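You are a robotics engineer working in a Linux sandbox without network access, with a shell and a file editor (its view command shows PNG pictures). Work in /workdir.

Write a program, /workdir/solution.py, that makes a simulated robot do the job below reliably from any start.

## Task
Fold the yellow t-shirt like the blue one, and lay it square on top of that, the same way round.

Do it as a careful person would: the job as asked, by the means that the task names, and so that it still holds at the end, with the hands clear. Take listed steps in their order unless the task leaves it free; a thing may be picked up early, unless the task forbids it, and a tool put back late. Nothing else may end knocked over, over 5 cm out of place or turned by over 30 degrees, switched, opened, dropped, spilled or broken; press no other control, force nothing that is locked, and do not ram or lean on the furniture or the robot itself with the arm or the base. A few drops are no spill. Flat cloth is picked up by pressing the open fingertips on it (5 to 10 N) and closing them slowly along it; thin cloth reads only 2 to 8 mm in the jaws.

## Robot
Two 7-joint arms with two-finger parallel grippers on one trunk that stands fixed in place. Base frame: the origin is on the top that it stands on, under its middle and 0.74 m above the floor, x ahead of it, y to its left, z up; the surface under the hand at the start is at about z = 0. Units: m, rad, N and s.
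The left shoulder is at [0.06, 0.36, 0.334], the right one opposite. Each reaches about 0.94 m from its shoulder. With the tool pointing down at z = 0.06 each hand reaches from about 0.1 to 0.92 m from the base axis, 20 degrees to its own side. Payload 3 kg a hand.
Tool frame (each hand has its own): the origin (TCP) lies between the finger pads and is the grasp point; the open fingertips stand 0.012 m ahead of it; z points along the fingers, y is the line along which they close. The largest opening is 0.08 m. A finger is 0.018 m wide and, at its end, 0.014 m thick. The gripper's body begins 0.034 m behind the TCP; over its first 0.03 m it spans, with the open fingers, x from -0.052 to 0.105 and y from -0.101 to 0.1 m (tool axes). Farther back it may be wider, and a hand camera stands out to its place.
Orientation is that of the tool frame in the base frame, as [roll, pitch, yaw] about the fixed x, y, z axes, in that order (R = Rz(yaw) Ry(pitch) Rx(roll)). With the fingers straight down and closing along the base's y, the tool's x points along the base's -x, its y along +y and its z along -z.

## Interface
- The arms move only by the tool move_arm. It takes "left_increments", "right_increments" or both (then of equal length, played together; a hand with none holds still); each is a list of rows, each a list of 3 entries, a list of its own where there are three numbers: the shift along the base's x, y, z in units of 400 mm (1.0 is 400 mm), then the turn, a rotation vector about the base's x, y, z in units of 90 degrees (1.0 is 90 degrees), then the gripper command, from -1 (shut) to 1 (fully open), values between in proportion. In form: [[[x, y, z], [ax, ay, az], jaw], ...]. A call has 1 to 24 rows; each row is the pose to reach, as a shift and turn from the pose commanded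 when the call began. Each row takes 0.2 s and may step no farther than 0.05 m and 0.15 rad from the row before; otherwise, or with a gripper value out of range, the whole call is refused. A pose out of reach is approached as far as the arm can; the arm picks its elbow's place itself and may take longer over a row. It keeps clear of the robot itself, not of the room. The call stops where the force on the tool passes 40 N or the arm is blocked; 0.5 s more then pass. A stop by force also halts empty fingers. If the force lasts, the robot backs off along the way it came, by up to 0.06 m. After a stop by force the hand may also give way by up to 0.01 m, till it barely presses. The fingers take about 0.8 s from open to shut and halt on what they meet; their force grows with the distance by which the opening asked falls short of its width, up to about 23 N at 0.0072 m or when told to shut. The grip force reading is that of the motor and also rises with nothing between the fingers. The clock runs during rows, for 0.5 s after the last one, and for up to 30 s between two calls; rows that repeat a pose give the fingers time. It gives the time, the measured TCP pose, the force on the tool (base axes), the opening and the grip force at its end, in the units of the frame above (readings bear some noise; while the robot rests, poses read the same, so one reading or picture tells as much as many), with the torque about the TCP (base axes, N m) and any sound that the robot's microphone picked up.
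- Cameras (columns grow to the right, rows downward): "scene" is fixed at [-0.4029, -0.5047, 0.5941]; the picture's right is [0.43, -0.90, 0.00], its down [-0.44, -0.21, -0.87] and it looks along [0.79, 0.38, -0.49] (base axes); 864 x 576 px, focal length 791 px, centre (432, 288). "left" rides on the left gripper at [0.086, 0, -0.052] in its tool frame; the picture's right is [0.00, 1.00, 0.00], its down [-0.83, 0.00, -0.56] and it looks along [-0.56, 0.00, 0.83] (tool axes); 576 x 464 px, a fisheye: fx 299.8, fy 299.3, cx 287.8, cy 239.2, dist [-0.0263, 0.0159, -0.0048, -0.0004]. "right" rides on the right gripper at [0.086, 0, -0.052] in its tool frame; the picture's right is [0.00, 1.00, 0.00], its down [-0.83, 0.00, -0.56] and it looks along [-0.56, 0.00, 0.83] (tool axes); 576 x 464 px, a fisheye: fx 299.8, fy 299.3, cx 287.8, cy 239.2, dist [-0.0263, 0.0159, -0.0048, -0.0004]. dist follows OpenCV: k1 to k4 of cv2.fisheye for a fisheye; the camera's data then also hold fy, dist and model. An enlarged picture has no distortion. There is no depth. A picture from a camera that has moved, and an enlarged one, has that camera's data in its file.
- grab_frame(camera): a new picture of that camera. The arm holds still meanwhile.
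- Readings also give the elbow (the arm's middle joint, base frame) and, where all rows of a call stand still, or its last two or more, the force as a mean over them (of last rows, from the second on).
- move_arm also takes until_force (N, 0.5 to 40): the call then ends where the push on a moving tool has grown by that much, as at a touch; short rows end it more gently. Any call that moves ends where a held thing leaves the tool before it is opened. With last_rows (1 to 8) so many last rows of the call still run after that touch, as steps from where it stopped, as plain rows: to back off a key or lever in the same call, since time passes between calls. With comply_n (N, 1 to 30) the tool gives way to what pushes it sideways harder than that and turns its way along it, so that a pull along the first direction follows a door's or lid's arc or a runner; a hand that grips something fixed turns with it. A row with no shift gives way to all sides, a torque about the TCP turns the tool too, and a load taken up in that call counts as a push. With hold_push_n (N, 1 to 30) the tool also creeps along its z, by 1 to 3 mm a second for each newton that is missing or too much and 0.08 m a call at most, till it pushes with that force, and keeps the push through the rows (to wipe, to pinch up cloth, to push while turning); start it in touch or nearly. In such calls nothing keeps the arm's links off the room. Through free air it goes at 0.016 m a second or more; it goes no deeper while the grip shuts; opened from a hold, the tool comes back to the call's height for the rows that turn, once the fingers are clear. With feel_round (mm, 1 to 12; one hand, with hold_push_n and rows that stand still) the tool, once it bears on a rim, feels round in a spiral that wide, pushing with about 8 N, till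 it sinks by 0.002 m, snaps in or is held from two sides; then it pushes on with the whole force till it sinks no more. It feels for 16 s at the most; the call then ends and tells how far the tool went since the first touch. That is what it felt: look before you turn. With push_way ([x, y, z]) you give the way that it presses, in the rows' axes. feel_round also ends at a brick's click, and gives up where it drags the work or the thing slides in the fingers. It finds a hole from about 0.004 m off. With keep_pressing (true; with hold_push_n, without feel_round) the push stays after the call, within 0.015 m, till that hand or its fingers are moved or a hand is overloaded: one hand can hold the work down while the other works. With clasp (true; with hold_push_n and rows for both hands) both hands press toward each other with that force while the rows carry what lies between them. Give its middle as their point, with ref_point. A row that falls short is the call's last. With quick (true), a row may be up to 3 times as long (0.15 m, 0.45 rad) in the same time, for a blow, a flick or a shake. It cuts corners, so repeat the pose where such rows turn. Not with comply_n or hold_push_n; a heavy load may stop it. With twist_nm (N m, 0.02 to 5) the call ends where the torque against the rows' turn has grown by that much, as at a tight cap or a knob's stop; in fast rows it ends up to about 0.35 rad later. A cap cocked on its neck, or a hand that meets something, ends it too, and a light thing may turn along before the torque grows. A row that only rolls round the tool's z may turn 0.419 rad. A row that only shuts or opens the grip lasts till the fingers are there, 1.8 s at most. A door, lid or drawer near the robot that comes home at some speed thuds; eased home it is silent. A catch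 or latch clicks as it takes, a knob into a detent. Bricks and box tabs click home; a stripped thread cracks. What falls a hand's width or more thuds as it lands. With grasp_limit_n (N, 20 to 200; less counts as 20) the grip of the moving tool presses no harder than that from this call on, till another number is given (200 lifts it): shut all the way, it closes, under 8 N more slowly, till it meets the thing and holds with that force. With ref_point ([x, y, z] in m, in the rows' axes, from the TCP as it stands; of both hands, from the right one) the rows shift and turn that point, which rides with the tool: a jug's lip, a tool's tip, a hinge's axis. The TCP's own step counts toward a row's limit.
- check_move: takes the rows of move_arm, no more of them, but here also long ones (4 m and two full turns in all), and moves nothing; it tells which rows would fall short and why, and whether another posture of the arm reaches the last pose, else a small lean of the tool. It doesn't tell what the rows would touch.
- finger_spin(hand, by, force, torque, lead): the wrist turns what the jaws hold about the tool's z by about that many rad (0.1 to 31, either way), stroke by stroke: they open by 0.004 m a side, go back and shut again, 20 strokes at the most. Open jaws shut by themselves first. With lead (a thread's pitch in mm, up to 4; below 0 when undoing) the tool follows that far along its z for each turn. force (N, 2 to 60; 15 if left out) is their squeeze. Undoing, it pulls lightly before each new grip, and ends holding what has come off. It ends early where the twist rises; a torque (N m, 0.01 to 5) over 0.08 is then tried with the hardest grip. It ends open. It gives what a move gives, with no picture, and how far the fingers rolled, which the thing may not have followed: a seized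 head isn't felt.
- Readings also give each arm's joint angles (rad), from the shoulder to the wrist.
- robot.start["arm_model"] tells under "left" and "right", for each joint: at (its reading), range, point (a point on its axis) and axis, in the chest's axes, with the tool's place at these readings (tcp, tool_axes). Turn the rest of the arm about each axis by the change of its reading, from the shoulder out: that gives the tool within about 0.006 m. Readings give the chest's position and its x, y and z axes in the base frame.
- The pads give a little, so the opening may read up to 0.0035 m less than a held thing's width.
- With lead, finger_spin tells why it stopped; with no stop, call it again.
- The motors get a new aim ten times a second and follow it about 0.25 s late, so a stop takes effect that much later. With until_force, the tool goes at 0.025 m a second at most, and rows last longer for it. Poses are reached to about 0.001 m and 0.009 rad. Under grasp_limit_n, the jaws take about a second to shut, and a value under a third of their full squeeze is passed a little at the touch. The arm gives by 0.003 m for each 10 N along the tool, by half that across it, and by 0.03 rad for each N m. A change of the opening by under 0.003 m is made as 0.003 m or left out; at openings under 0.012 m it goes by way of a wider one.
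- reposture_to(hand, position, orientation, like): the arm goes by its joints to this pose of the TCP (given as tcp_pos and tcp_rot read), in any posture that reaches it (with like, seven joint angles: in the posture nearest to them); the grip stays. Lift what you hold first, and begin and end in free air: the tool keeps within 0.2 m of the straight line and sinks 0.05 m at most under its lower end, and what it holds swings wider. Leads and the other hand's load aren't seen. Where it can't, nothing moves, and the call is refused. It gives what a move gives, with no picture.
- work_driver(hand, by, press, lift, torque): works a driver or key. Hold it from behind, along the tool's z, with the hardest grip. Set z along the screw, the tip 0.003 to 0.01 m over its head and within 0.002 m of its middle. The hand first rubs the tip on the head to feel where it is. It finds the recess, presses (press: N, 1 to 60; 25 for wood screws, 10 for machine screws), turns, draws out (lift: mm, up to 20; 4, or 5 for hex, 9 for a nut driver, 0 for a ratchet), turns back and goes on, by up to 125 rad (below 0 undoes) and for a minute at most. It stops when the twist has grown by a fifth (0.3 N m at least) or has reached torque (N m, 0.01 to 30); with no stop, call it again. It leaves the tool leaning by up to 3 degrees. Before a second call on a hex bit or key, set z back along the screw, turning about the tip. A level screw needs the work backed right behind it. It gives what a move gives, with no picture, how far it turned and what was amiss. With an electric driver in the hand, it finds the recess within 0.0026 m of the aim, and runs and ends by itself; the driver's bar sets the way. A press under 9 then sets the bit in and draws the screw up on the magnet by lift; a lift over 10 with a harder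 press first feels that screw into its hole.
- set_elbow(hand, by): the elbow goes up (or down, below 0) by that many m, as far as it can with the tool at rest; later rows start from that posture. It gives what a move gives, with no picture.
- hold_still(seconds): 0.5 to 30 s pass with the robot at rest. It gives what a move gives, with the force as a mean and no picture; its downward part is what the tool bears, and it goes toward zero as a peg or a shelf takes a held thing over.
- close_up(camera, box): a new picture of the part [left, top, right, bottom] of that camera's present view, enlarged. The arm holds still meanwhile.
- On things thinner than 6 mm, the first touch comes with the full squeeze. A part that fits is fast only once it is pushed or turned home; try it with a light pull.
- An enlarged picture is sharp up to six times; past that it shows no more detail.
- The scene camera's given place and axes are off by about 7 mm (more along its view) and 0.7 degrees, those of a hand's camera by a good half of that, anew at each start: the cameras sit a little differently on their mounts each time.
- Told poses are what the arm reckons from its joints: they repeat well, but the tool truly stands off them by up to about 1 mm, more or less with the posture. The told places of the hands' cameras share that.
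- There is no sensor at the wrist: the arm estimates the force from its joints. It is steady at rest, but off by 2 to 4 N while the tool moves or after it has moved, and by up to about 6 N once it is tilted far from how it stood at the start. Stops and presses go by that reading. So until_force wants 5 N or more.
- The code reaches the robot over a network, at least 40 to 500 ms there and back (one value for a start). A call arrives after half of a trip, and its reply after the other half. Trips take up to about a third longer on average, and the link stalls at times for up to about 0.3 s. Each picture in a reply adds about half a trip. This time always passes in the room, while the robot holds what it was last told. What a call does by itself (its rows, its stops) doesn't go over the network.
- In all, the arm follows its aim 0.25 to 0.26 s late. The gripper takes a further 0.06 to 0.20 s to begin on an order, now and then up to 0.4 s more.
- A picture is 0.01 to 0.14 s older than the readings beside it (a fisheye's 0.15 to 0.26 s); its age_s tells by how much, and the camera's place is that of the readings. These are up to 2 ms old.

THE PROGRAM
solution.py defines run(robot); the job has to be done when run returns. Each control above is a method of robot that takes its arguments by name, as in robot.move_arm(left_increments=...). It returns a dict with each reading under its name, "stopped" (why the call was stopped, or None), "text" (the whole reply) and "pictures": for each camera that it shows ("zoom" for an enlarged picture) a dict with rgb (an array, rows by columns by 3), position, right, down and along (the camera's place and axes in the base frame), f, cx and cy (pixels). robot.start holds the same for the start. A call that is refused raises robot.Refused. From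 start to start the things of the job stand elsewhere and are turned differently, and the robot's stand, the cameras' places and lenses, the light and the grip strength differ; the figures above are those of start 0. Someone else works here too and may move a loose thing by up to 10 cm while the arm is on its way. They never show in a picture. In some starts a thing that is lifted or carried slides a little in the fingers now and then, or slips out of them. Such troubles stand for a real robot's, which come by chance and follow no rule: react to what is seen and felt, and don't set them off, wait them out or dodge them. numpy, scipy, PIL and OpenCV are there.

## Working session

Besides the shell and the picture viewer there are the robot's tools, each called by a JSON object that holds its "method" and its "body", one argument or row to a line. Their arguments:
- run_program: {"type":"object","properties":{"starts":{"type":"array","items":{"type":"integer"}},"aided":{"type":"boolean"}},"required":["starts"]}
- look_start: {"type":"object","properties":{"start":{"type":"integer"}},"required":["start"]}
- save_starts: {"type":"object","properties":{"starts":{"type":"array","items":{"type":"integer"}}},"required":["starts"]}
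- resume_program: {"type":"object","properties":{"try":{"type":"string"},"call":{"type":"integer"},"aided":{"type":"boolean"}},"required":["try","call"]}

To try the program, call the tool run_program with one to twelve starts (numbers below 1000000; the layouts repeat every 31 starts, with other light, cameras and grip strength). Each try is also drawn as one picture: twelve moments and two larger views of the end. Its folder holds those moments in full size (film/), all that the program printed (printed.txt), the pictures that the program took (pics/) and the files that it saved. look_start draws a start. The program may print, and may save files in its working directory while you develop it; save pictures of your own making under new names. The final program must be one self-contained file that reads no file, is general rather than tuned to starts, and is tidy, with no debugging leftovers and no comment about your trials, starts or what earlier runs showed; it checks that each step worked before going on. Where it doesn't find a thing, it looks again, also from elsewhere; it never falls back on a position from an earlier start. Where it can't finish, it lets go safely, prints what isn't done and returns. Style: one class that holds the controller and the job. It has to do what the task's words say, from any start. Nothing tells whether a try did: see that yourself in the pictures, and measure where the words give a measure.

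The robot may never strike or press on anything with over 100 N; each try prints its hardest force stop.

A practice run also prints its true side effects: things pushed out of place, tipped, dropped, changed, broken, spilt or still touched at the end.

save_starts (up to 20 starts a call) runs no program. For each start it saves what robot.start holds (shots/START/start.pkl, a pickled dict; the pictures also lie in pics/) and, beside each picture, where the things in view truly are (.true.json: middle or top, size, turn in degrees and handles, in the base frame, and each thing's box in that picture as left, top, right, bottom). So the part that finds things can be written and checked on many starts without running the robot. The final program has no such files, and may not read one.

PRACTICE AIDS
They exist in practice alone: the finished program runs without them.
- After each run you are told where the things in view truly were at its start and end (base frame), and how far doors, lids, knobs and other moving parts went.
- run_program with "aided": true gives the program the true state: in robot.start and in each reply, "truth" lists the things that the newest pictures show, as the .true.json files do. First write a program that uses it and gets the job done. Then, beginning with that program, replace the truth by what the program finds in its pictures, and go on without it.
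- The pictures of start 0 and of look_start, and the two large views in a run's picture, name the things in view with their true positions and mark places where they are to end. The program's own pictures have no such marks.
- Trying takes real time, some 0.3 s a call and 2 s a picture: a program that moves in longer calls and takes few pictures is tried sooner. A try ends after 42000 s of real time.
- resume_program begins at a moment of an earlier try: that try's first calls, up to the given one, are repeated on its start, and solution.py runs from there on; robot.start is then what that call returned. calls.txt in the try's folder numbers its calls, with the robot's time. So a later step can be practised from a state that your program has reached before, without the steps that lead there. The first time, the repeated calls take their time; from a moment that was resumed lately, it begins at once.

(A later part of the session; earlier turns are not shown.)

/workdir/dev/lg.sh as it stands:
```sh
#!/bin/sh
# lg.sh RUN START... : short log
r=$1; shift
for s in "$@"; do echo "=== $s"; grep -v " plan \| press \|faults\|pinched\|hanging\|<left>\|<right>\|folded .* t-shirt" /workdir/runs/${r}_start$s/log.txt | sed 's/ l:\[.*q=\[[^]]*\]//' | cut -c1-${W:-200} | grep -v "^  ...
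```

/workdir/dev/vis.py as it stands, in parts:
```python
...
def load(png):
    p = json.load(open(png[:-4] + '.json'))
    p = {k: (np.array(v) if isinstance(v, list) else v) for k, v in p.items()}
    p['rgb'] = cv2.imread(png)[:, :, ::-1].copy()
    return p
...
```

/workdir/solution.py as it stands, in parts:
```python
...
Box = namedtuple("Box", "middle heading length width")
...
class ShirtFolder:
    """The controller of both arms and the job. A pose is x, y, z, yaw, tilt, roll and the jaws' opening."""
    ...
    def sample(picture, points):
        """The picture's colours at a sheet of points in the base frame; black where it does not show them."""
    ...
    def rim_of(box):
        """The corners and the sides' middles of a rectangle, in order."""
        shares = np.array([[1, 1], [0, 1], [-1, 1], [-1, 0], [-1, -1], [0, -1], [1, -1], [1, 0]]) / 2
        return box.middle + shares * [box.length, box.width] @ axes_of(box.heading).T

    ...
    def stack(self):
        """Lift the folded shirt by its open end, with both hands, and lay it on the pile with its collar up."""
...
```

View /workdir/runs/024_start3/film.png

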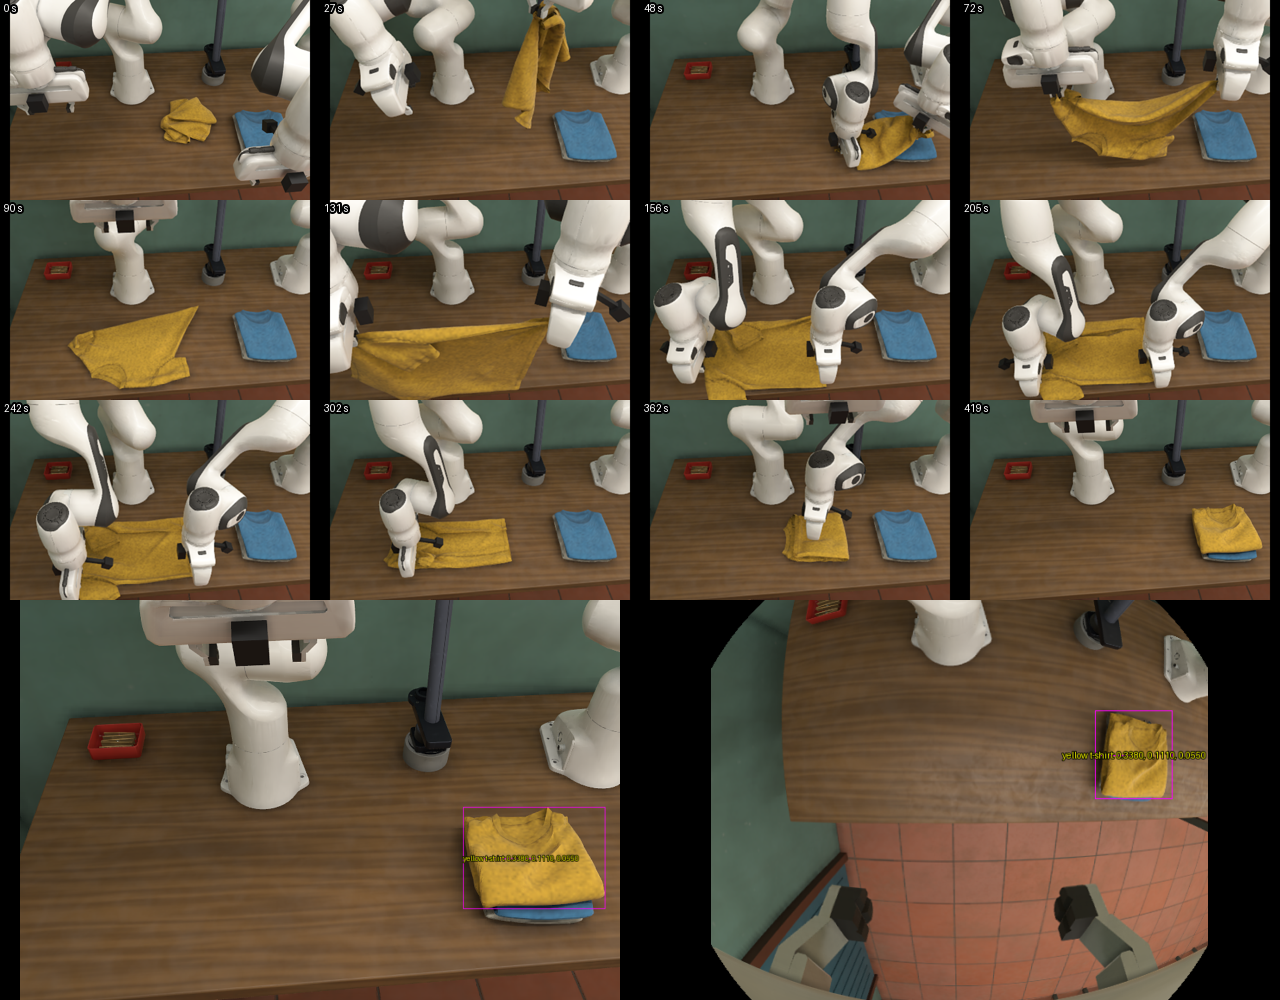

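```bash
cd /workdir && W=260 dev/lg.sh 024 5 9 24; ls runs/024_start3/pics | tail -12; ls runs/024_start3/film runs/024_start3/*.png; cat dev/m.py
```

```text
=== 5
   2.8     4 survey table=[ 0.51  -0.728  0.678] walls=[-0.215  1.    -0.748  0.698] pile=[0.307 0.24  2.991 0.203 0.169] shirt=[ 0.297 -0.063]
  25.0   156 state length=0.412
  45.0   388 state length=0.5
  71.1   640 STOP stopped in row 6 (left hand): the force on the tool changed by as much as was asked; the commanded pose now lies on the row's line, as far a
  71.1   640 state span=0.512
  84.0   743 survey table=[ 0.51  -0.726  0.676] walls=[-0.215  1.    -0.746  0.696] pile=[0.31  0.238 2.99  0.203 0.169] shirt=[ 0.353 -0.314]
  86.0   747 slanting shape=[ 0.367  0.179  0.076 -0.217  0.049  1.089 -0.006  0.282] error=0.011
 110.2   915 state length=0.5
 132.5  1090 state span=0.528
 148.3  1191 survey table=[ 0.512 -0.728  0.676] walls=[-0.213  1.    -0.748  0.696] pile=[0.313 0.237 2.994 0.203 0.169] shirt=[ 0.353 -0.352]
 148.3  1194 slanting shape=[ 0.421  0.163  0.074 -0.217  0.004  1.089 -0.059  0.282] error=0.004
 180.4  1367 STOP stopped in row 6 (left hand): the force on the tool changed by as much as was asked; the commanded pose now lies on the row's line, as far a
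 180.4  1367 state span=0.393
 195.5  1446 lie shape=[0.085 0.141 0.159 0.098 0.404 0.403 0.074 0.589] error=0.007 front=0.932
 222.2  1579 state span=0.394
 234.2  1661 lie shape=[ 0.097  0.079  0.162  0.136  0.428  0.42  -0.127  0.785] error=0.003 front=0.323
 263.5  1802 strip box=[ 0.377 -0.177 -1.522  0.4    0.191] over=0.014
 263.5  1802 half up=False landing=[ 0.384 -0.339] radius=0.168
 286.3  1876 hem shift=[-0.009 -0.045] spans=[0.169 0.151]
 286.3  1878 hem shift=[-0.001 -0.037] spans=[0.163 0.151]
 289.1  1902 short ['left hand out of reach, approached as far as the arm can: row 9 (row 9: the arm is stretched; short by 0.019 m and 0.017 rad)']
 289.1  1902 state TROUBLE fold_in_half a hand fell short of its way
 309.3  1938 strip box=[ 0.38  -0.235 -1.531  0.207  0.203] over=0.008
 309.3  1938 state TROUBLE fold_in_half the shirt's sides are not folded in neatly
 309.3  1938 enough
=== 9
   2.8     4 survey table=[ 0.506 -0.73   0.672] walls=[-0.219  1.    -0.75   0.692] pile=[ 0.357  0.291 -3.004  0.204  0.17 ] shirt=[ 0.228 -0.107]
  22.6   137 state length=0.378
  45.5   436 state length=0.5
  68.7   689 STOP stopped in row 6 (right hand): the force on the tool changed by as much as was asked; the commanded pose now lies on the row's line, as far 
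  68.7   689 state span=0.505
  82.2   794 survey table=[ 0.508 -0.728  0.67 ] walls=[-0.217  1.    -0.748  0.69 ] pile=[ 0.358  0.29  -3.002  0.204  0.169] shirt=[ 0.353 -0.319]
  82.2   798 slanting shape=[ 0.413  0.131  0.11  -0.26  -0.108  0.926 -0.129  0.311] error=0.011
 101.8   918 state length=0.432
 115.0  1064 STOP stopped in row 4 (left hand): the held thing left the tool; the commanded pose is now the measured one
 126.4  1182 STOP stopped in row 3 (right hand): the force on the tool changed by as much as was asked; the commanded pose now lies on the row's line, as far 
 126.4  1182 state span=0.44
 130.8  1216 state length=0.5
 160.0  1422 STOP stopped in row 6 (right hand): the force on the tool changed by as much as was asked; the commanded pose now lies on the row's line, as far 
 160.0  1422 state span=0.519
 173.2  1476 survey table=[ 0.508 -0.728  0.668] walls=[-0.217  1.    -0.748  0.688] pile=[ 0.359  0.29  -3.     0.204  0.17 ] shirt=[ 0.346 -0.322]
 173.2  1479 slanting shape=[ 0.433  0.117  0.035 -0.154 -0.604  0.877 -0.397  0.238] error=0.019
 194.7  1594 state length=0.5
 215.5  1809 state length=0.5
 243.1  2005 STOP stopped in row 6 (left hand): the force on the tool changed by as much as was asked; the commanded pose now lies on the row's line, as far a
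 243.1  2005 state span=0.526
 262.0  2082 survey table=[ 0.508 -0.728  0.668] walls=[-0.217  1.    -0.748  0.688] pile=[ 0.359  0.289 -3.006  0.205  0.17 ] shirt=[ 0.335 -0.318]
 262.0  2085 slanting shape=[ 0.399  0.168  0.06  -0.207 -0.091  1.089 -0.067  0.275] error=0.006
 291.0  2207 state span=0.393
 310.3  2277 lie shape=[ 0.083  0.131  0.149  0.082  0.379  0.367 -0.019  0.994] error=0.011 front=0.178
 338.0  2382 state span=0.395
 349.9  2432 lie shape=[0.076 0.106 0.16  0.121 0.401 0.427 0.08  0.94 ] error=0.005 front=0.823
 377.0  2556 state span=0.394
 389.0  2603 lie shape=[0.093 0.106 0.152 0.127 0.419 0.435 0.04  0.803] error=0.003 front=0.172
 413.6  2677 strip box=[ 0.311 -0.33   1.667  0.416  0.184] over=0.011
 413.6  2677 half up=True landing=[ 0.33  -0.522] radius=0.188
 432.7  2722 state TROUBLE fold_in_half a pinch came up empty
 446.1  2752 strip box=[ 0.31  -0.333  1.68   0.409  0.186] over=0.008
 446.1  2752 half up=True landing=[ 0.331 -0.521] radius=0.183
 476.4  2835 hem shift=[-0.058 -0.047] spans=[0.132 0.154]
 476.4  2837 hem shift=[-0.056 -0.044] spans=[0.137 0.154]
 481.1  2864 short ["left hand out of reach, approached as far as the arm can: row 8 (row 8: the arm would meet the robot's body; short by 0.022 m and 0.017 rad)"]
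 481.1  2864 state TROUBLE fold_in_half a hand fell short of its way
 483.7  2884 short ['left hand out of reach, approached as far as the arm can: row 4 (row 4: the arm would meet the other arm; short by 0.007 m and 0.017 rad)']
 507.6  2912 strip box=[ 0.224 -0.169  1.556  0.251  0.191] over=0.007
 507.6  2912 state TROUBLE fold_in_half the shirt's sides are not folded in neatly
 507.6  2912 enough
=== 24
   2.9     4 survey table=[ 0.516 -0.732  0.674] walls=[-0.209  1.    -0.752  0.694] pile=[ 0.304  0.183 -2.593  0.204  0.172] shirt=[ 0.216 -0.1  ]
  25.2   137 state length=0.42
  46.6   340 state length=0.492
  68.0   580 STOP stopped in row 5 (left hand): the force on the tool changed by as much as was asked; the commanded pose now lies on the row's line, as far a
  68.0   580 state span=0.489
  81.9   724 survey table=[ 0.516 -0.732  0.674] walls=[-0.209  1.    -0.752  0.694] pile=[ 0.304  0.182 -2.595  0.204  0.172] shirt=[ 0.304 -0.315]
  84.8   728 slanting shape=[ 0.39   0.203 -0.019 -0.123 -0.143  0.901  0.223  0.296] error=0.01
 110.4   922 state length=0.5
 130.8  1101 STOP stopped in row 4 (left hand): the force on the tool changed by as much as was asked; the commanded pose now lies on the row's line, as far a
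 130.8  1101 state span=0.473
 146.4  1189 survey table=[ 0.516 -0.73   0.674] walls=[-0.209  1.    -0.75   0.694] pile=[ 0.305  0.182 -2.593  0.204  0.172] shirt=[ 0.336 -0.348]
 146.4  1192 slanting shape=[ 0.416  0.179  0.046 -0.132  0.179  0.999 -0.078  0.296] error=0.006
 165.3  1231 STOP stopped in row 1 (right hand): the force on the tool passed its limit at 48 N (the readings are from after the stop); the commanded pose is 
 180.8  1376 STOP stopped in row 6 (left hand): the force on the tool changed by as much as was asked; the commanded pose now lies on the row's line, as far a
 180.8  1376 state span=0.392
 197.5  1456 lie shape=[0.097 0.143 0.163 0.14  0.406 0.435 0.159 0.345] error=0.006 front=1.0
 224.0  1601 state span=0.394
 240.9  1685 lie shape=[0.096 0.107 0.153 0.137 0.423 0.435 0.035 0.778] error=0.004 front=0.369
 268.9  1838 strip box=[ 0.318 -0.375 -1.598  0.417  0.184] over=0.005
 268.9  1838 half up=False landing=[ 0.312 -0.549] radius=0.182
 290.6  1941 hem shift=[ 0.005 -0.004] spans=[0.191 0.142]
 290.6  1944 hem shift=[-0.016 -0.021] spans=[0.146 0.142]
 294.2  1966 short ['left hand out of reach, approached as far as the arm can: row 8 (row 8: the arm would meet the other arm; short by 0.014 m and 0.017 rad)']
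 294.2  1966 state TROUBLE fold_in_half a hand fell short of its way
 313.5  2051 strip box=[ 0.329 -0.184 -1.824  0.265  0.18 ] over=0.012
 313.5  2051 state TROUBLE fold_in_half the shirt's sides are not folded in neatly
 313.5  2051 enough
199_right.json
199_right.png
200_scene.json
200_scene.png
204_left.json
204_left.png
205_zoom.json
205_zoom.png
207_left.json
207_left.png
208_right.json
208_right.png
runs/024_start3/film.png
runs/024_start3/v01_tip.png
runs/024_start3/v02_tip.png
runs/024_start3/v03_slanting.png
runs/024_start3/v04_lie.png
runs/024_start3/v05_grips.png
runs/024_start3/v06_lie.png
runs/024_start3/v07_grips.png
runs/024_start3/v08_lie.png
runs/024_start3/v09_fold.png
runs/024_start3/v10_strip.png
runs/024_start3/v11_strip.png
runs/024_start3/v12_strip.png
runs/024_start3/v13_half.png
runs/024_start3/v14_hem.png
runs/024_start3/v15_hem.png
runs/024_start3/v16_packet.png
runs/024_start3/v17_packet.png
runs/024_start3/v18_carry.png
runs/024_start3/v19_packet.png

runs/024_start3/film:
00_0s.png
01_27s.png
02_48s.png
03_72s.png
04_90s.png
05_131s.png
06_156s.png
07_205s.png
08_242s.png
09_302s.png
10_362s.png
11_419s.png
import sys; sys.path.insert(0,'/workdir/dev')
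from vis import *
# usage: m.py out cols width patterns...
out, cols, w = sys.argv[1], int(sys.argv[2]), int(sys.argv[3])
fs = [f for p in sys.argv[4:] for f in sorted(glob.glob(p)) if '/000_' not in f]
save(out, montage(fs, cols, w, [f.split('/')[1].split('_')[1][5:] + ' ' + os.path.basename(f)[:-4] for f in fs]))
```

```bash
cd /workdir && python - <<'EOF'
import cv2,glob,numpy as np
ims=[]
for s in (3,13,12):
    z=sorted(glob.glob(f'runs/024_start{s}/pics/*zoom.png'))
    row=[]
    for f in z[-3:]:
        im=cv2.imread(f); hsv=cv2.cvtColor(im,cv2.COLOR_BGR2HSV); m=(hsv[...,0]>17)&(hsv[...,0]<35)&(hsv[...,1]>150)
        ys,xs=np.nonzero(cv2.erode(m.astype(np.uint8),np.ones((9,9)))); cy,cx=int(np.median(ys)),int(np.median(xs))
        im=cv2.copyMakeBorder(im,300,300,300,300,0); row.append(cv2.resize(im[cy+90:cy+510,cx+90:cx+510],(480,480)))
    ims.append(np.hstack(row))
cv2.imwrite('tmp/a.png',np.vstack(ims))
EOF
```

```text
(no output)
```

View /workdir/tmp/a.png

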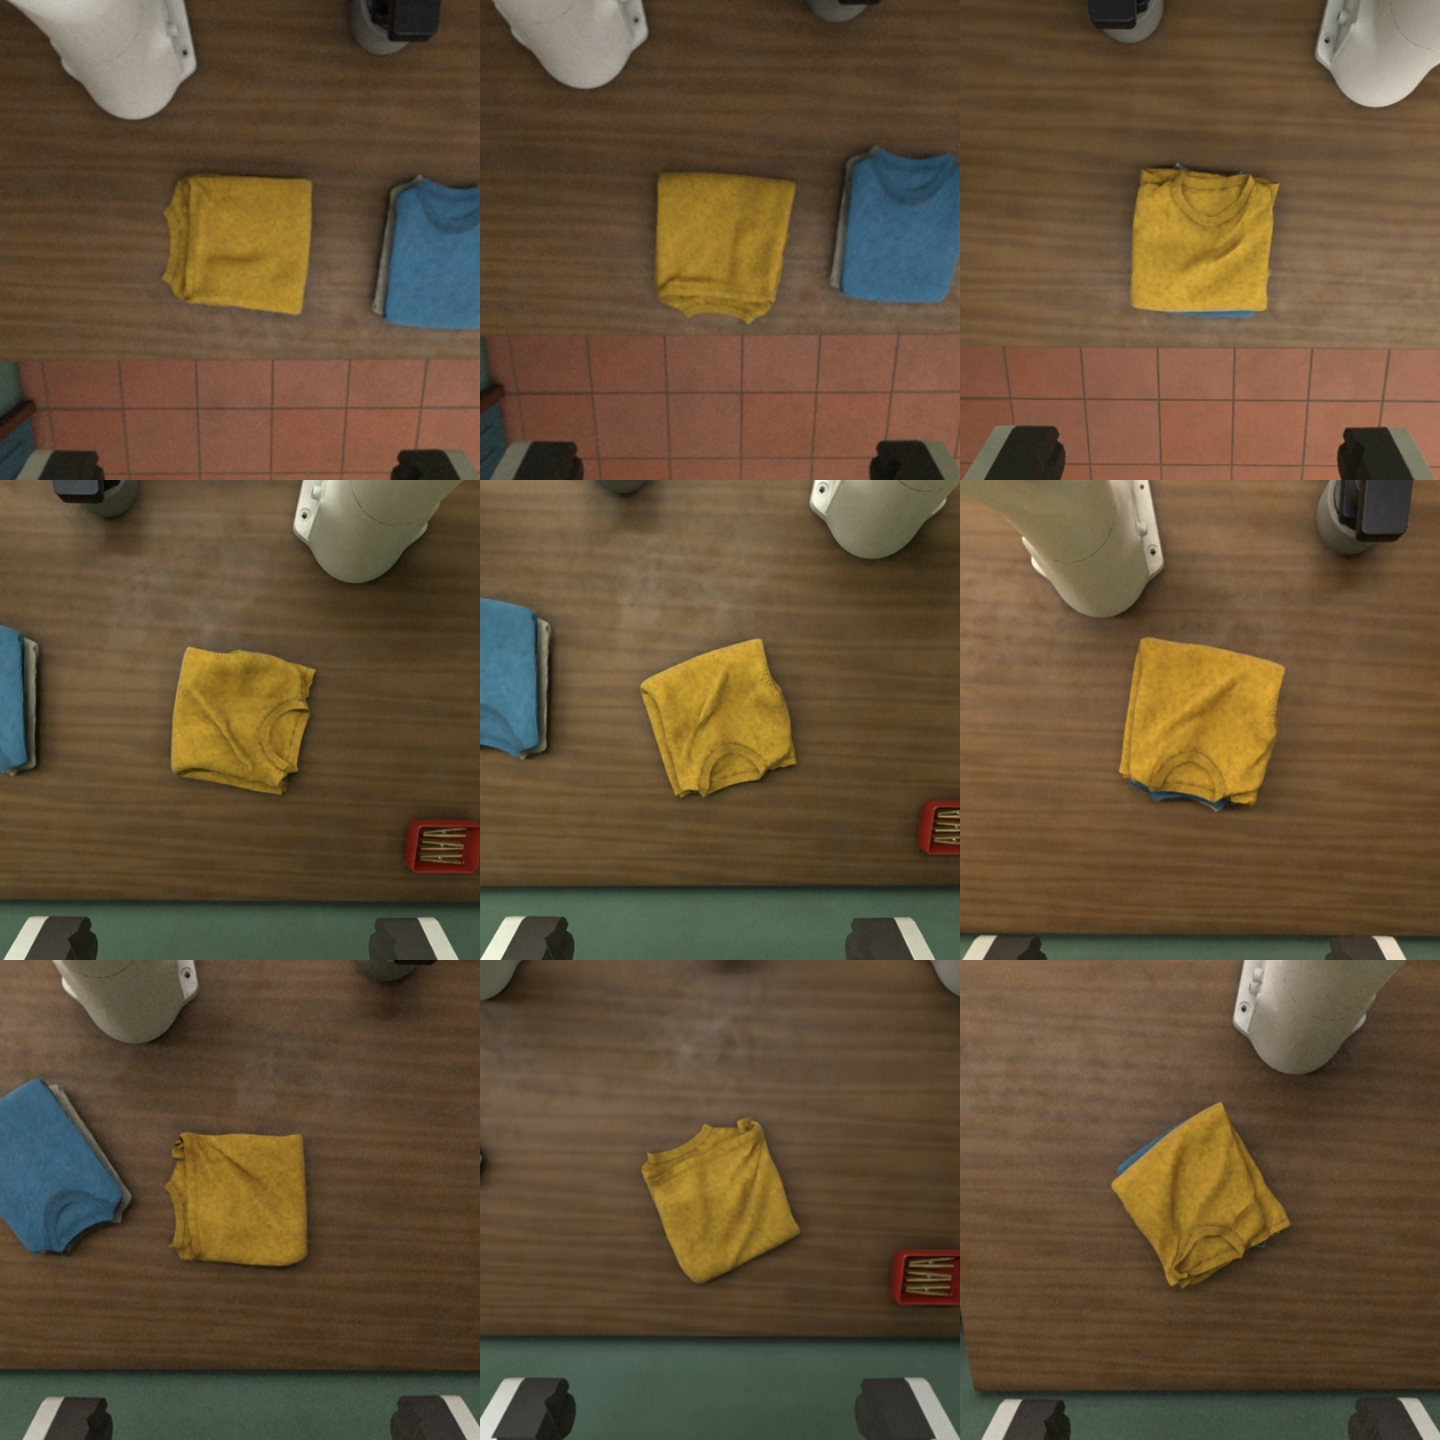

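```bash
cd /workdir && cat shots/3/pics/000_scene.true.json 2>/dev/null | python -c "
import json,sys
d=json.load(sys.stdin)
for t in (d if isinstance(d,list) else d.get('things',d)): print(t)
" ; ls shots/3 shots/3/pics; cat > tmp/t5.py <<'EOF'
import sys; sys.path[:0]=['/workdir/dev','/workdir']
import numpy as np, cv2, glob, vis
from solution import *
import solution as so
z=sorted(glob.glob('runs/024_start3/pics/*zoom.png'))
p=vis.load(z[-2]); 
for f in z[-5:]: print(f)
p=vis.load(z[-4])
g=np.stack(np.meshgrid(np.arange(0.19,0.48,0.0004),np.arange(-0.03,0.26,0.0004),indexing='ij'),2)
im=ShirtFolder.sample(p,np.dstack([g,np.full(g.shape[:2],0.036)])).copy()
b=Box(np.array([0.332,0.112]),np.radians(176),0.229,0.189)
pts=((ShirtFolder.rim_of(b)-g[0,0])/0.0004)[:,::-1].astype(np.int32)
cv2.polylines(im,[pts],True,(255,0,0),1)
cv2.imwrite('tmp/a.png',im[...,::-1])
EOF
python tmp/t5.py
```

```text
{'name': 'yellow t-shirt', 'centre': [0.235, -0.148, 0.022], 'corners': [[0.338, -0.104, 0.015], [0.208, -0.057, 0.016], [0.14, -0.205, 0.011], [0.317, -0.247, 0.005]], 'top_z': 0.065, 'own_corners': [[0.278, -0.113, 0.003], [0.232, -0.155, 0.002], [0.188, -0.097, 0.001], [0.306, -0.249, 0.002]], 'lies_open': 0.22, 'neck': [0.199, -0.194, 0.002], 'box': [433, 279, 595, 414]}
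{'name': 'folded blue t-shirt', 'centre': [0.332, 0.112, 0.031], 'size': [0.189, 0.229, 0.021], 'yaw': 86.0, 'tilt': 0, 'foot_top_z': [0.021, 0.042], 'box': [646, 316, 787, 427]}
{'name': 'folded white t-shirt', 'centre': [0.323, 0.113, 0.01], 'size': [0.189, 0.229, 0.021], 'yaw': 83.0, 'tilt': 0, 'foot_top_z': [-0.002, 0.022], 'box': [640, 329, 678, 436]}
shots/3:
pics
start.pkl

shots/3/pics:
000_left.json
000_left.png
000_left.true.json
000_right.json
000_right.png
000_right.true.json
000_scene.json
000_scene.png
000_scene.true.json
runs/024_start3/pics/149_zoom.png
runs/024_start3/pics/171_zoom.png
runs/024_start3/pics/174_zoom.png
runs/024_start3/pics/182_zoom.png
runs/024_start3/pics/205_zoom.png
```

View /workdir/tmp/a.png

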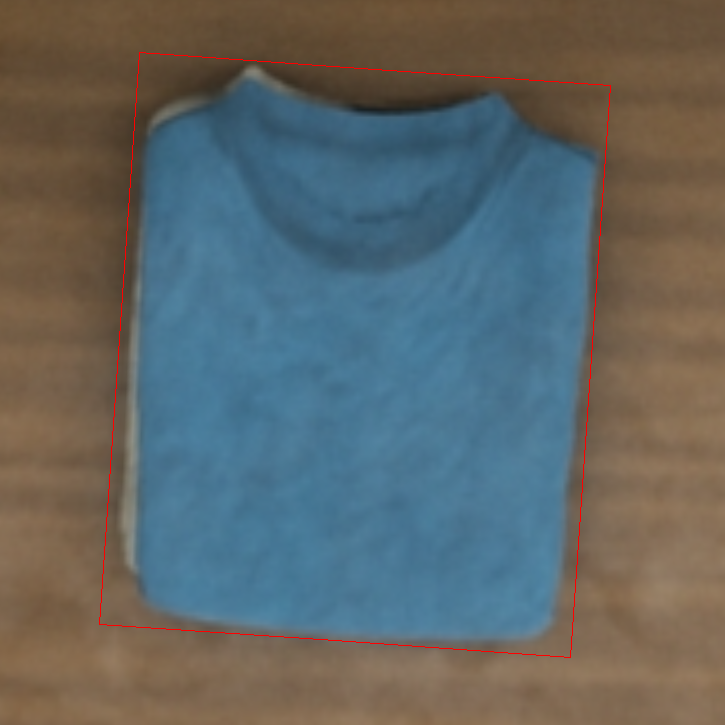

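```bash
cd /workdir && python dev/m.py tmp/a.png 4 400 'runs/024_start9/v*_half.png' 'runs/024_start9/v*_hem.png' 'runs/024_start5/v*_half.png' 'runs/024_start5/v*_hem.png' 'runs/024_start5/v1[3-9]*_strip.png' 'runs/024_start24/v*_half.png' 'runs/024_start24/v*_hem.png' 'runs/024_start24/v1[4-9]*_strip.png' 'runs/024_start12/v*_half.png' 'runs/024_start12/v*_hem.png'; grep -A14 " half " runs/024_start9/log.txt | cut -c1-420
```

```text
 413.6  2677 half up=True landing=[ 0.33  -0.522] radius=0.188
 413.6  2678   faults [(1, 'r.table', 0.006), (9, 'r.table', 0.007)] {'left': [[0.33, 0.07, 0.3, 0.54, 0.17, -0.34], [0.24, -0.31, 0.06, -0.08, 0.14, -0.41]], 'right': [[0.43, -0.2, 0.3, 0.15, 0.72, -0.53], [0.38, -0.29, 0.06, 0.05, 0.93, 0.18]]}
 413.6  2678   faults [(0, 'l.lag', 0.007), (2, 'r.mast', 0.017), (3, 'r.mast', 0.012), (4, 'r.table', 0.012), (5, 'r.table', 0.012), (9, 'r.table', 0.007)] {'left': [[0.33, 0.07, 0.3, 0.54, 0.51, -0.61], [0.24, -0.31, 0.06, -0.13, 0.07, -0.48]], 'right': [[0.43, -0.2, 0.3, 2.25, 0.16, 0.34], [0.38, -0.29, 0.06, 3.21, -0.68, -0.2]]}
 413.6  2679 plan cost=6.789 worst=0.005
 428.9  2699 press z=[20.5 20.9] push=[-0.1 -1.9]
 429.9  2704 press z=[20.6 20.9] push=[ 0.  -1.9]
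 430.9  2710 press z=[20.5 20.4] push=[-0.1 -1.6]
 432.7  2722 pinched l:[ 0.222 -0.152  0.021 -2.94   0.494  0.111] F[-2.1, 0.9, 3.1] w=0.0032 q=[1.7, 0.6, -0.4, 2.2, -0.8, 0.4, -0.8] r:[ 0.363 -0.139  0.02   3.123 -0.445  0.114] F[0.5, -0.2, 0.2] w=0.0 q=[0.6, 0.4, -0.0, 2.5, 0.2, 0.7, -2.8]
 432.7  2722 state TROUBLE fold_in_half a pinch came up empty l:[ 0.222 -0.152  0.021 -2.94   0.494  0.111] F[-2.1, 0.9, 3.1] w=0.0032 q=[1.7, 0.6, -0.4, 2.2, -0.8, 0.4, -0.8] r:[ 0.363 -0.139  0.02   3.123 -0.445  0.114] F[0.5, -0.2, 0.2] w=0.0 q=[0.6, 0.4, -0.0, 2.5, 0.2, 0.7, -2.8]
 435.1  2738 plan cost=0.092 worst=0.0
 446.1  2751 <right> cross -0.049 [[0.412, -0.529, 0.011], [0.293, -0.534, 0.019], [0.347, -0.183, 0.012], [0.368, -0.182, 0.029]] neck [0.301, -0.124, 0.002] open 0.52 top 0.03 
 446.1  2752 strip box=[ 0.31  -0.333  1.68   0.409  0.186] over=0.008
 446.1  2752 half up=True landing=[ 0.331 -0.521] radius=0.183
 446.1  2753   faults [(2, 'r.mast', 0.016), (2, 'r.table', 0.009), (3, 'r.mast', 0.009)] {'left': [[0.33, 0.06, 0.3, -2.66, 0.22, -0.01], [0.24, -0.31, 0.06, -3.05, 0.28, 0.08]], 'right': [[0.43, -0.2, 0.3, 2.81, -0.05, 0.26], [0.38, -0.29, 0.06, 3.24, -0.57, -0.03]]}
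 446.1  2753   faults [(9, 'r.table', 0.01)] {'left': [[0.33, 0.06, 0.3, -0.08, 0.1, -0.13], [0.24, -0.31, 0.06, -0.08, 0.22, -0.33]], 'right': [[0.43, -0.2, 0.3, 0.24, 0.32, -0.52], [0.38, -0.29, 0.06, 0.07, 0.95, 0.1]]}
 446.1  2753   faults [(2, 'r.mast', 0.018), (3, 'r.mast', 0.013), (5, 'r.table', 0.011), (6, 'r.table', 0.007), (8, 'r.mast', 0.007)] {'left': [[0.33, 0.06, 0.3, 0.0, 0.23, -0.23], [0.24, -0.31, 0.06, -0.11, 0.15, -0.47]], 'right': [[0.43, -0.2, 0.3, 2.47, 0.58, 0.12], [0.38, -0.29, 0.06, 3.23, -0.64, -0.16]]}
 446.1  2754 plan cost=8.306 worst=0.007
 446.1  2754   faults [(1, 'l.self', 0.03), (1, 'r.foot', 0.01), (1, 'r.table', 0.012), (2, 'l.self', 0.142), (2, 'r.foot', 0.01), (2, 'r.table', 0.05), (3, 'l.self', 0.125), (3, 'r.table', 0.044), (4, 'l.self', 0.008), (5, 'l.self', 0.033), (5, 'r.table', 0.021), (6, 'l.self', 0.042), (6, 'r.table', 0.021), (7, 'l.self', 0.046), (7, 'r.table', 0.054), (8, 'l.self', 0.054), (8, 'r.table', 0.057), (9, 'l.self', 0.055)
 446.1  2754   faults [(1, 'l.self', 0.017), (2, 'l.self', 0.129), (2, 'r.joint', 0.017), (3, 'l.self', 0.079), (4, 'r.wrist', 0.008), (6, 'l.self', 0.012), (7, 'l.self', 0.012), (8, 'r.table', 0.008), (9, 'l.self', 0.009), (9, 'r.table', 0.011)] {'right': [[0.41, -0.18, 0.3, 0.45, 0.18, -0.37], [0.24, -0.31, 0.06, 0.15, 0.47, -0.39]], 'left': [[0.37, 0.1, 0.3, -0.39, 0.41, -0.59], [0.38, -0.29, 0.06, 0.21, 1.17, -0.
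 446.1  2755   faults [(1, 'l.self', 0.008), (1, 'r.table', 0.012), (2, 'l.foot', 0.02), (2, 'r.table', 0.043), (3, 'l.foot', 0.016), (3, 'r.table', 0.039), (6, 'r.table', 0.007), (7, 'r.table', 0.008), (8, 'l.foot', 0.017), (8, 'l.self', 0.012), (8, 'r.table', 0.037), (9, 'l.foot', 0.016), (9, 'l.self', 0.012), (9, 'r.table', 0.027)] {'right': [[0.41, -0.18, 0.3, 2.87, 0.34, -0.19], [0.24, -0.31, 0.06, 3.55, -0.58, 
 446.1  2755   faults [(2, 'l.foot', 0.008), (2, 'r.table', 0.015), (3, 'r.table', 0.014), (4, 'r.table', 0.01), (5, 'r.table', 0.009), (6, 'r.table', 0.007), (7, 'r.table', 0.007), (8, 'r.table', 0.013), (9, 'r.table', 0.01)] {'right': [[0.41, -0.18, 0.3, 2.75, 0.17, -0.18], [0.24, -0.31, 0.06, 3.47, -0.61, 0.43]], 'left': [[0.37, 0.1, 0.3, 0.18, 0.51, -0.28], [0.38, -0.29, 0.06, 0.22, 1.24, -0.19]]}
 446.1  2757   faults [(2, 'r.table', 0.014), (3, 'r.table', 0.012), (7, 'r.table', 0.009), (8, 'r.table', 0.018), (9, 'r.table', 0.011)] {'right': [[0.41, -0.18, 0.3, 2.74, 0.16, -0.14], [0.24, -0.31, 0.06, 3.46, -0.61, 0.45]], 'left': [[0.37, 0.1, 0.3, 0.18, 0.52, -0.29], [0.38, -0.29, 0.06, 0.21, 1.15, -0.18]]}
 446.1  2758   faults [(1, 'r.table', 0.007), (2, 'l.foot', 0.018), (2, 'r.table', 0.043), (3, 'l.foot', 0.015), (3, 'r.table', 0.039), (8, 'l.foot', 0.016), (8, 'l.self', 0.012), (8, 'r.table', 0.035), (9, 'l.foot', 0.015), (9, 'l.self', 0.011), (9, 'r.table', 0.029)] {'right': [[0.41, -0.18, 0.3, 2.88, 0.34, -0.15], [0.24, -0.31, 0.06, 3.6, -0.59, 0.44]], 'left': [[0.37, 0.1, 0.3, -2.29, 0.02, -0.34], [0.38, -0.29,
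 446.1  2758 plan cost=19.842 worst=0.008
 446.1  2759   faults [(2, 'r.mast', 0.01), (9, 'r.table', 0.007)] {'left': [[0.33, 0.06, 0.3, -3.09, 0.26, -0.21], [0.23, -0.28, 0.06, -3.04, 0.32, 0.08]], 'right': [[0.43, -0.2, 0.3, 2.97, -0.36, 0.69], [0.37, -0.26, 0.06, 3.24, -0.49, -0.09]]}
 446.1  2759   faults [(2, 'r.mast', 0.028), (2, 'r.table', 0.007), (3, 'r.mast', 0.021), (8, 'r.mast', 0.008), (9, 'r.mast', 0.007)] {'left': [[0.33, 0.06, 0.3, 0.01, 0.2, -0.19], [0.23, -0.28, 0.06, -0.18, -0.13, -0.27]], 'right': [[0.43, -0.2, 0.3, 2.27, 0.63, 0.15], [0.37, -0.26, 0.06, 3.22, -0.76, -0.21]]}
 446.1  2760 plan cost=7.487 worst=0.005
```

View /workdir/tmp/a.png

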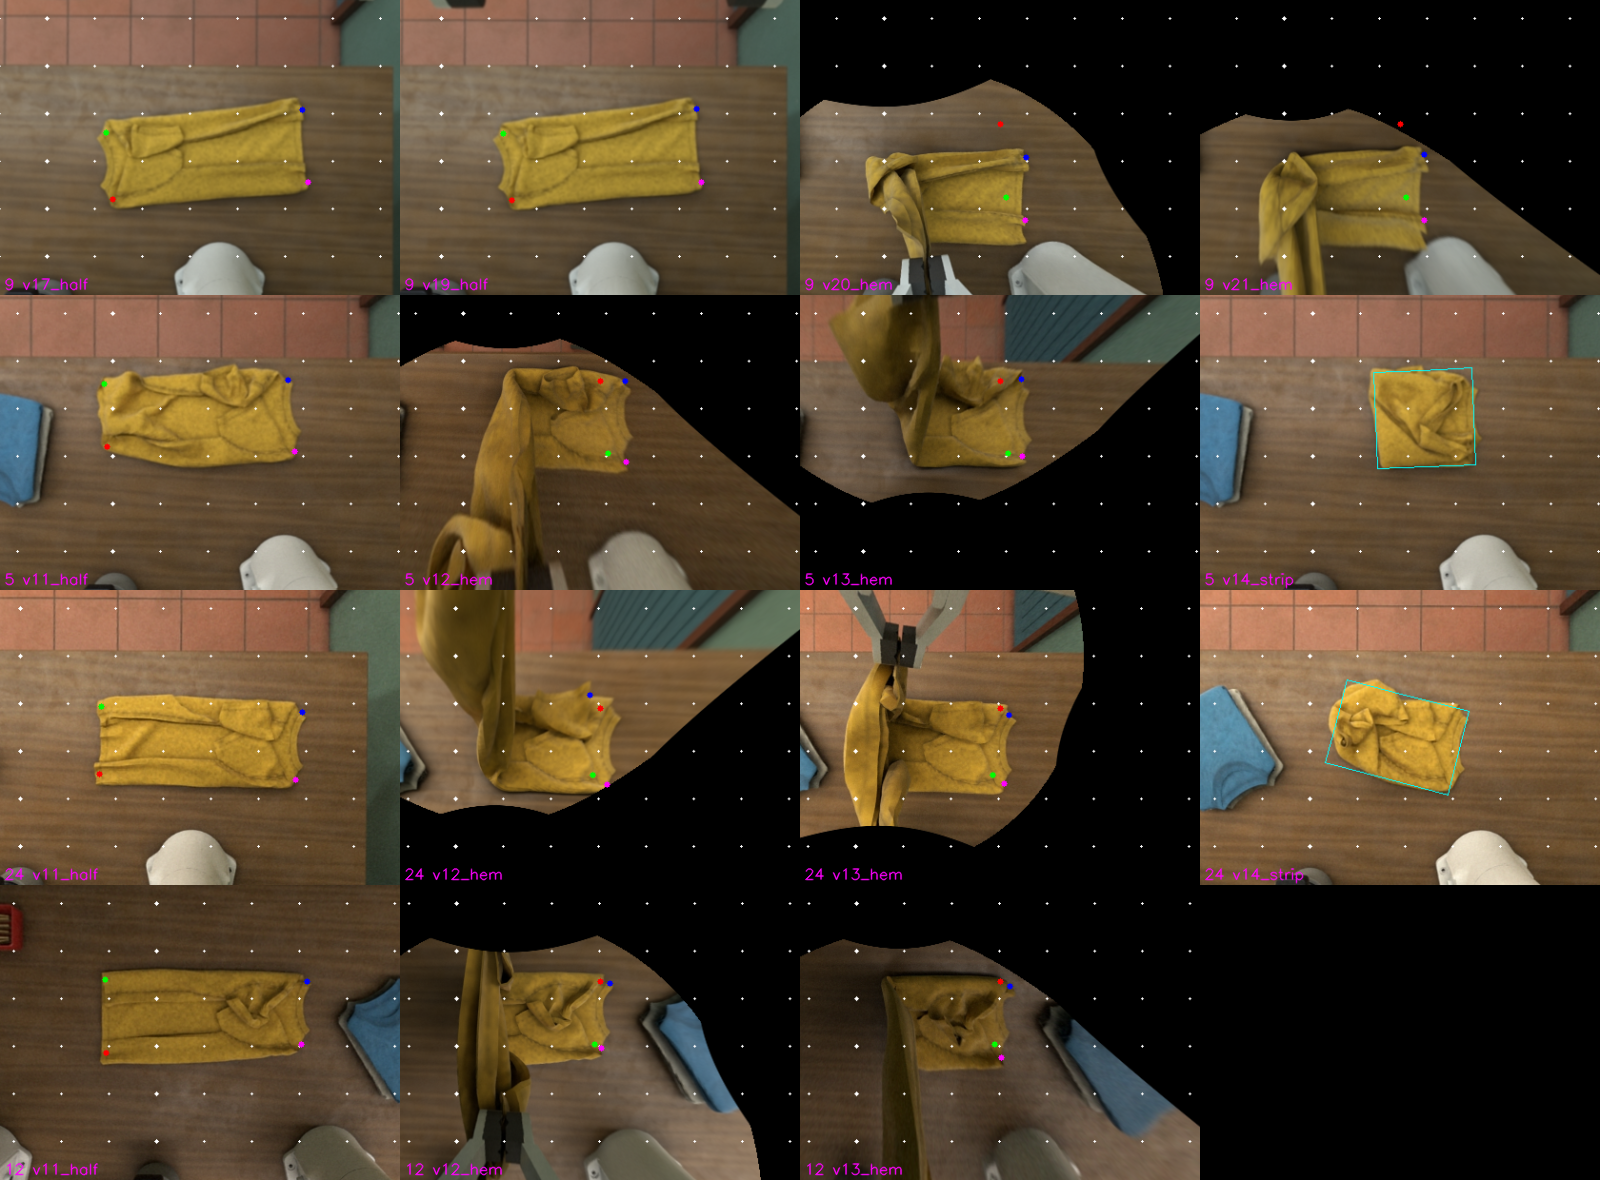

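```bash
cd /workdir && ls runs/024_start12/pics | grep png | tail -14 | tr '\n' ' '; python - <<'EOF'
import cv2,glob,numpy as np
rows=[]
for s in (3,13,12):
    fs=sorted(glob.glob(f'runs/024_start{s}/pics/*.png'))
    sc=[i for i,f in enumerate(fs) if 'scene' in f][-2:]
    row=[cv2.resize(cv2.imread(fs[j]),(400 if j!=i else 480,322)) for i in sc[:1] for j in (i-2,i-1,i)]+[cv2.resize(cv2.imread(fs[sc[1]]),(480,322))]
    rows.append(np.hstack(row))
cv2.imwrite('tmp/a.png',np.vstack(rows))
EOF
for s in 3 13 12; do grep -A30 " carry " runs/024_start$s/log.txt | grep "pinched\|press\|film" | cut -c1-330; grep -A30 " half " runs/024_start$s/log.txt | grep "pinched\|press" | head -5| cut -c1-330; done
```

```text
159_right.png 160_zoom.png 168_left.png 169_zoom.png 180_left.png 181_right.png 182_scene.png 184_left.png 185_right.png 186_scene.png 191_right.png 192_zoom.png 194_left.png 195_right.png  386.0  2300 press z=[20.8 20.5] push=[0.7 0.5]
 387.1  2310 press z=[19.  20.6] push=[1.5 0.5]
 388.1  2321 press z=[18.4 20.1] push=[3.4 1.3]
 389.2  2331 press z=[18.2 20.1] push=[4.  1.3]
 390.3  2342 press z=[18.2 20.1] push=[4.  1.2]
 391.3  2353 press z=[17.7 20.1] push=[6.  1.1]
 393.4  2379 pinched l:[ 0.434 -0.094  0.02  -1.658 -0.04  -0.102] F[2.6, -0.1, 11.1] w=0.0084 q=[1.0, 0.7, -0.1, 2.0, 0.3, 0.6, -1.1] r:[ 0.418 -0.246  0.022  1.482 -0.316  0.103] F[1.1, 1.2, 6.7] w=0.0067 q=[-0.0, 0.4, 0.3, 2.6, 1.0, 0.3, -2.2]
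 397.9  2428 state film l:[ 0.444  0.185  0.265 -1.625 -0.039 -0.012] F[0.8, -2.2, -0.6] w=0.0074 q=[0.9, -0.3, -0.5, 2.6, -0.2, 0.9, -1.1] r:[ 0.437  0.03   0.269  1.512 -0.051  0.002] F[0.0, 1.3, 0.9] w=0.0062 q=[0.1, 0.1, 0.7, 2.2, 0.0, 0.9, -0.7]
 401.1  2459 state film l:[ 0.352  0.189  0.155 -1.622 -0.037 -0.075] F[0.2, -0.6, -2.4] w=0.0074 q=[0.9, -0.3, -0.5, 2.9, -0.1, 0.6, -1.0] r:[ 0.343  0.035  0.156  1.521 -0.053  0.   ] F[0.3, -0.3, 1.6] w=0.0062 q=[0.2, 0.1, 0.7, 2.5, -0.1, 0.5, -0.5]
 324.4  2058 press z=[20.4 19.6] push=[ 0.5 -0.4]
 325.5  2064 press z=[20.4 19.7] push=[ 0.6 -0.6]
 326.5  2070 press z=[20.4 19.7] push=[ 0.6 -0.4]
 327.6  2076 press z=[19.4 19.7] push=[-0.4 -0.4]
 329.3  2087 pinched l:[ 0.251 -0.178  0.02  -3.095  0.412  0.11 ] F[-1.4, 0.4, -0.7] w=0.0032 q=[1.6, 0.6, -0.4, 2.2, -0.8, 0.2, -1.0] r:[ 0.4   -0.18   0.021  2.994 -0.44   0.103] F[1.8, -1.5, 3.7] w=0.003 q=[0.6, 0.4, -0.1, 2.4, 0.3, 0.7, -2.8]
 324.9  2054 press z=[20.8 19.8] push=[0.2 2.2]
 325.9  2066 press z=[20.8 17.9] push=[0.  2.8]
 328.2  2089 pinched l:[ 0.403  0.234  0.022 -1.264 -0.333 -0.117] F[1.3, 1.4, 2.5] w=0.0043 q=[0.3, 0.3, 0.1, 2.6, 1.4, 0.3, -2.3] r:[ 0.454  0.074  0.019  1.878 -0.049  0.109] F[-0.7, 2.6, 5.0] w=0.0062 q=[0.9, 0.7, -0.1, 2.0, 0.3, 0.6, -1.3]
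 334.7  2161 state film l:[ 0.215 -0.125  0.256 -1.698 -0.134  0.007] F[-0.3, 0.4, 0.2] w=0.0043 q=[0.6, -0.1, 0.7, 2.4, 0.2, 0.7, -0.6] r:[ 0.194 -0.292  0.255  1.496  0.218  0.611] F[-0.1, 1.7, 1.2] w=0.0062 q=[0.6, -0.8, -0.2, 2.9, -0.0, 1.6, -1.0]
 338.2  2197 state film l:[ 0.302 -0.136  0.148 -1.695 -0.128  0.002] F[-1.5, 0.9, 0.1] w=0.0043 q=[0.5, 0.3, 0.6, 2.3, -0.2, 0.5, -0.5] r:[ 0.281 -0.303  0.149  1.47   0.026  0.498] F[-0.4, 0.8, 0.9] w=0.0062 q=[0.5, -0.3, -0.4, 2.9, -0.0, 1.0, -1.3]
 264.8  1829 press z=[20.6 20.5] push=[ 0.1 -0.8]
 266.7  1845 pinched l:[ 0.402  0.05   0.021 -3.239 -0.432 -0.105] F[-1.1, 0.3, 0.5] w=0.0023 q=[0.4, 0.6, 0.3, 2.2, -0.0, 0.8, -2.6] r:[ 0.256  0.075  0.021  2.924  0.478 -0.112] F[-1.4, 0.1, 1.6] w=0.0023 q=[1.0, 0.5, 0.2, 2.4, -1.4, 0.5, -0.5]
 304.3  1976 press z=[22.2] push=[6.3]
 324.9  2054 press z=[20.8 19.8] push=[0.2 2.2]
 325.9  2066 press z=[20.8 17.9] push=[0.  2.8]
 366.2  2547 press z=[19.5 19.4] push=[3.3 1.4]
 367.2  2556 press z=[19.  18.1] push=[3.5 2.5]
 368.3  2564 press z=[18.4 17.8] push=[3.9 3. ]
 369.3  2572 press z=[18.3 17. ] push=[4.  3.7]
 371.6  2593 pinched l:[ 0.332  0.044  0.019 -1.163 -0.016  0.114] F[-4.4, -2.3, 9.6] w=0.0051 q=[0.9, 0.4, -0.1, 2.6, -0.7, 0.1, 0.3] r:[ 0.391 -0.096  0.021  1.859 -0.099 -0.119] F[-0.2, -0.3, 6.6] w=0.0074 q=[0.6, 0.4, 0.2, 2.7, 0.4, -0.1, -1.5]
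 379.6  2682 state film l:[ 0.186 -0.495  0.275 -0.99  -0.229 -0.573] F[-3.0, -0.9, 0.4] w=0.0047 q=[1.0, 1.1, 0.7, 0.8, -0.2, 0.9, 0.3] r:[ 0.265 -0.625  0.275  2.126 -0.227  0.019] F[0.3, -0.1, 0.2] w=0.007 q=[-0.2, -0.6, -0.7, 2.6, -0.4, 1.2, -2.7]
 383.8  2732 state film l:[ 0.269 -0.445  0.158 -1.058 -0.358 -0.266] F[-3.4, -0.1, 0.1] w=0.0047 q=[0.9, 1.0, 0.5, 1.2, -0.4, 0.6, 0.3] r:[ 0.347 -0.575  0.159  2.2   -0.101  0.058] F[0.2, 0.3, 0.6] w=0.007 q=[0.1, -0.2, -0.8, 2.8, -0.3, 0.7, -2.6]
 303.7  2333 press z=[22.  20.4] push=[-1.3  1.6]
 305.9  2349 pinched l:[ 0.287  0.092  0.022 -3.093  0.595  0.114] F[-4.0, -1.7, 1.2] w=0.0031 q=[0.6, 0.3, 0.3, 2.7, -2.2, 0.6, -0.1] r:[ 0.44   0.095  0.021  3.053 -0.442  0.107] F[-0.2, 1.5, 1.8] w=0.0027 q=[1.1, 0.8, -0.3, 1.7, 0.5, 1.1, -2.6]
 342.4  2467 press z=[21.4] push=[6.2]
```

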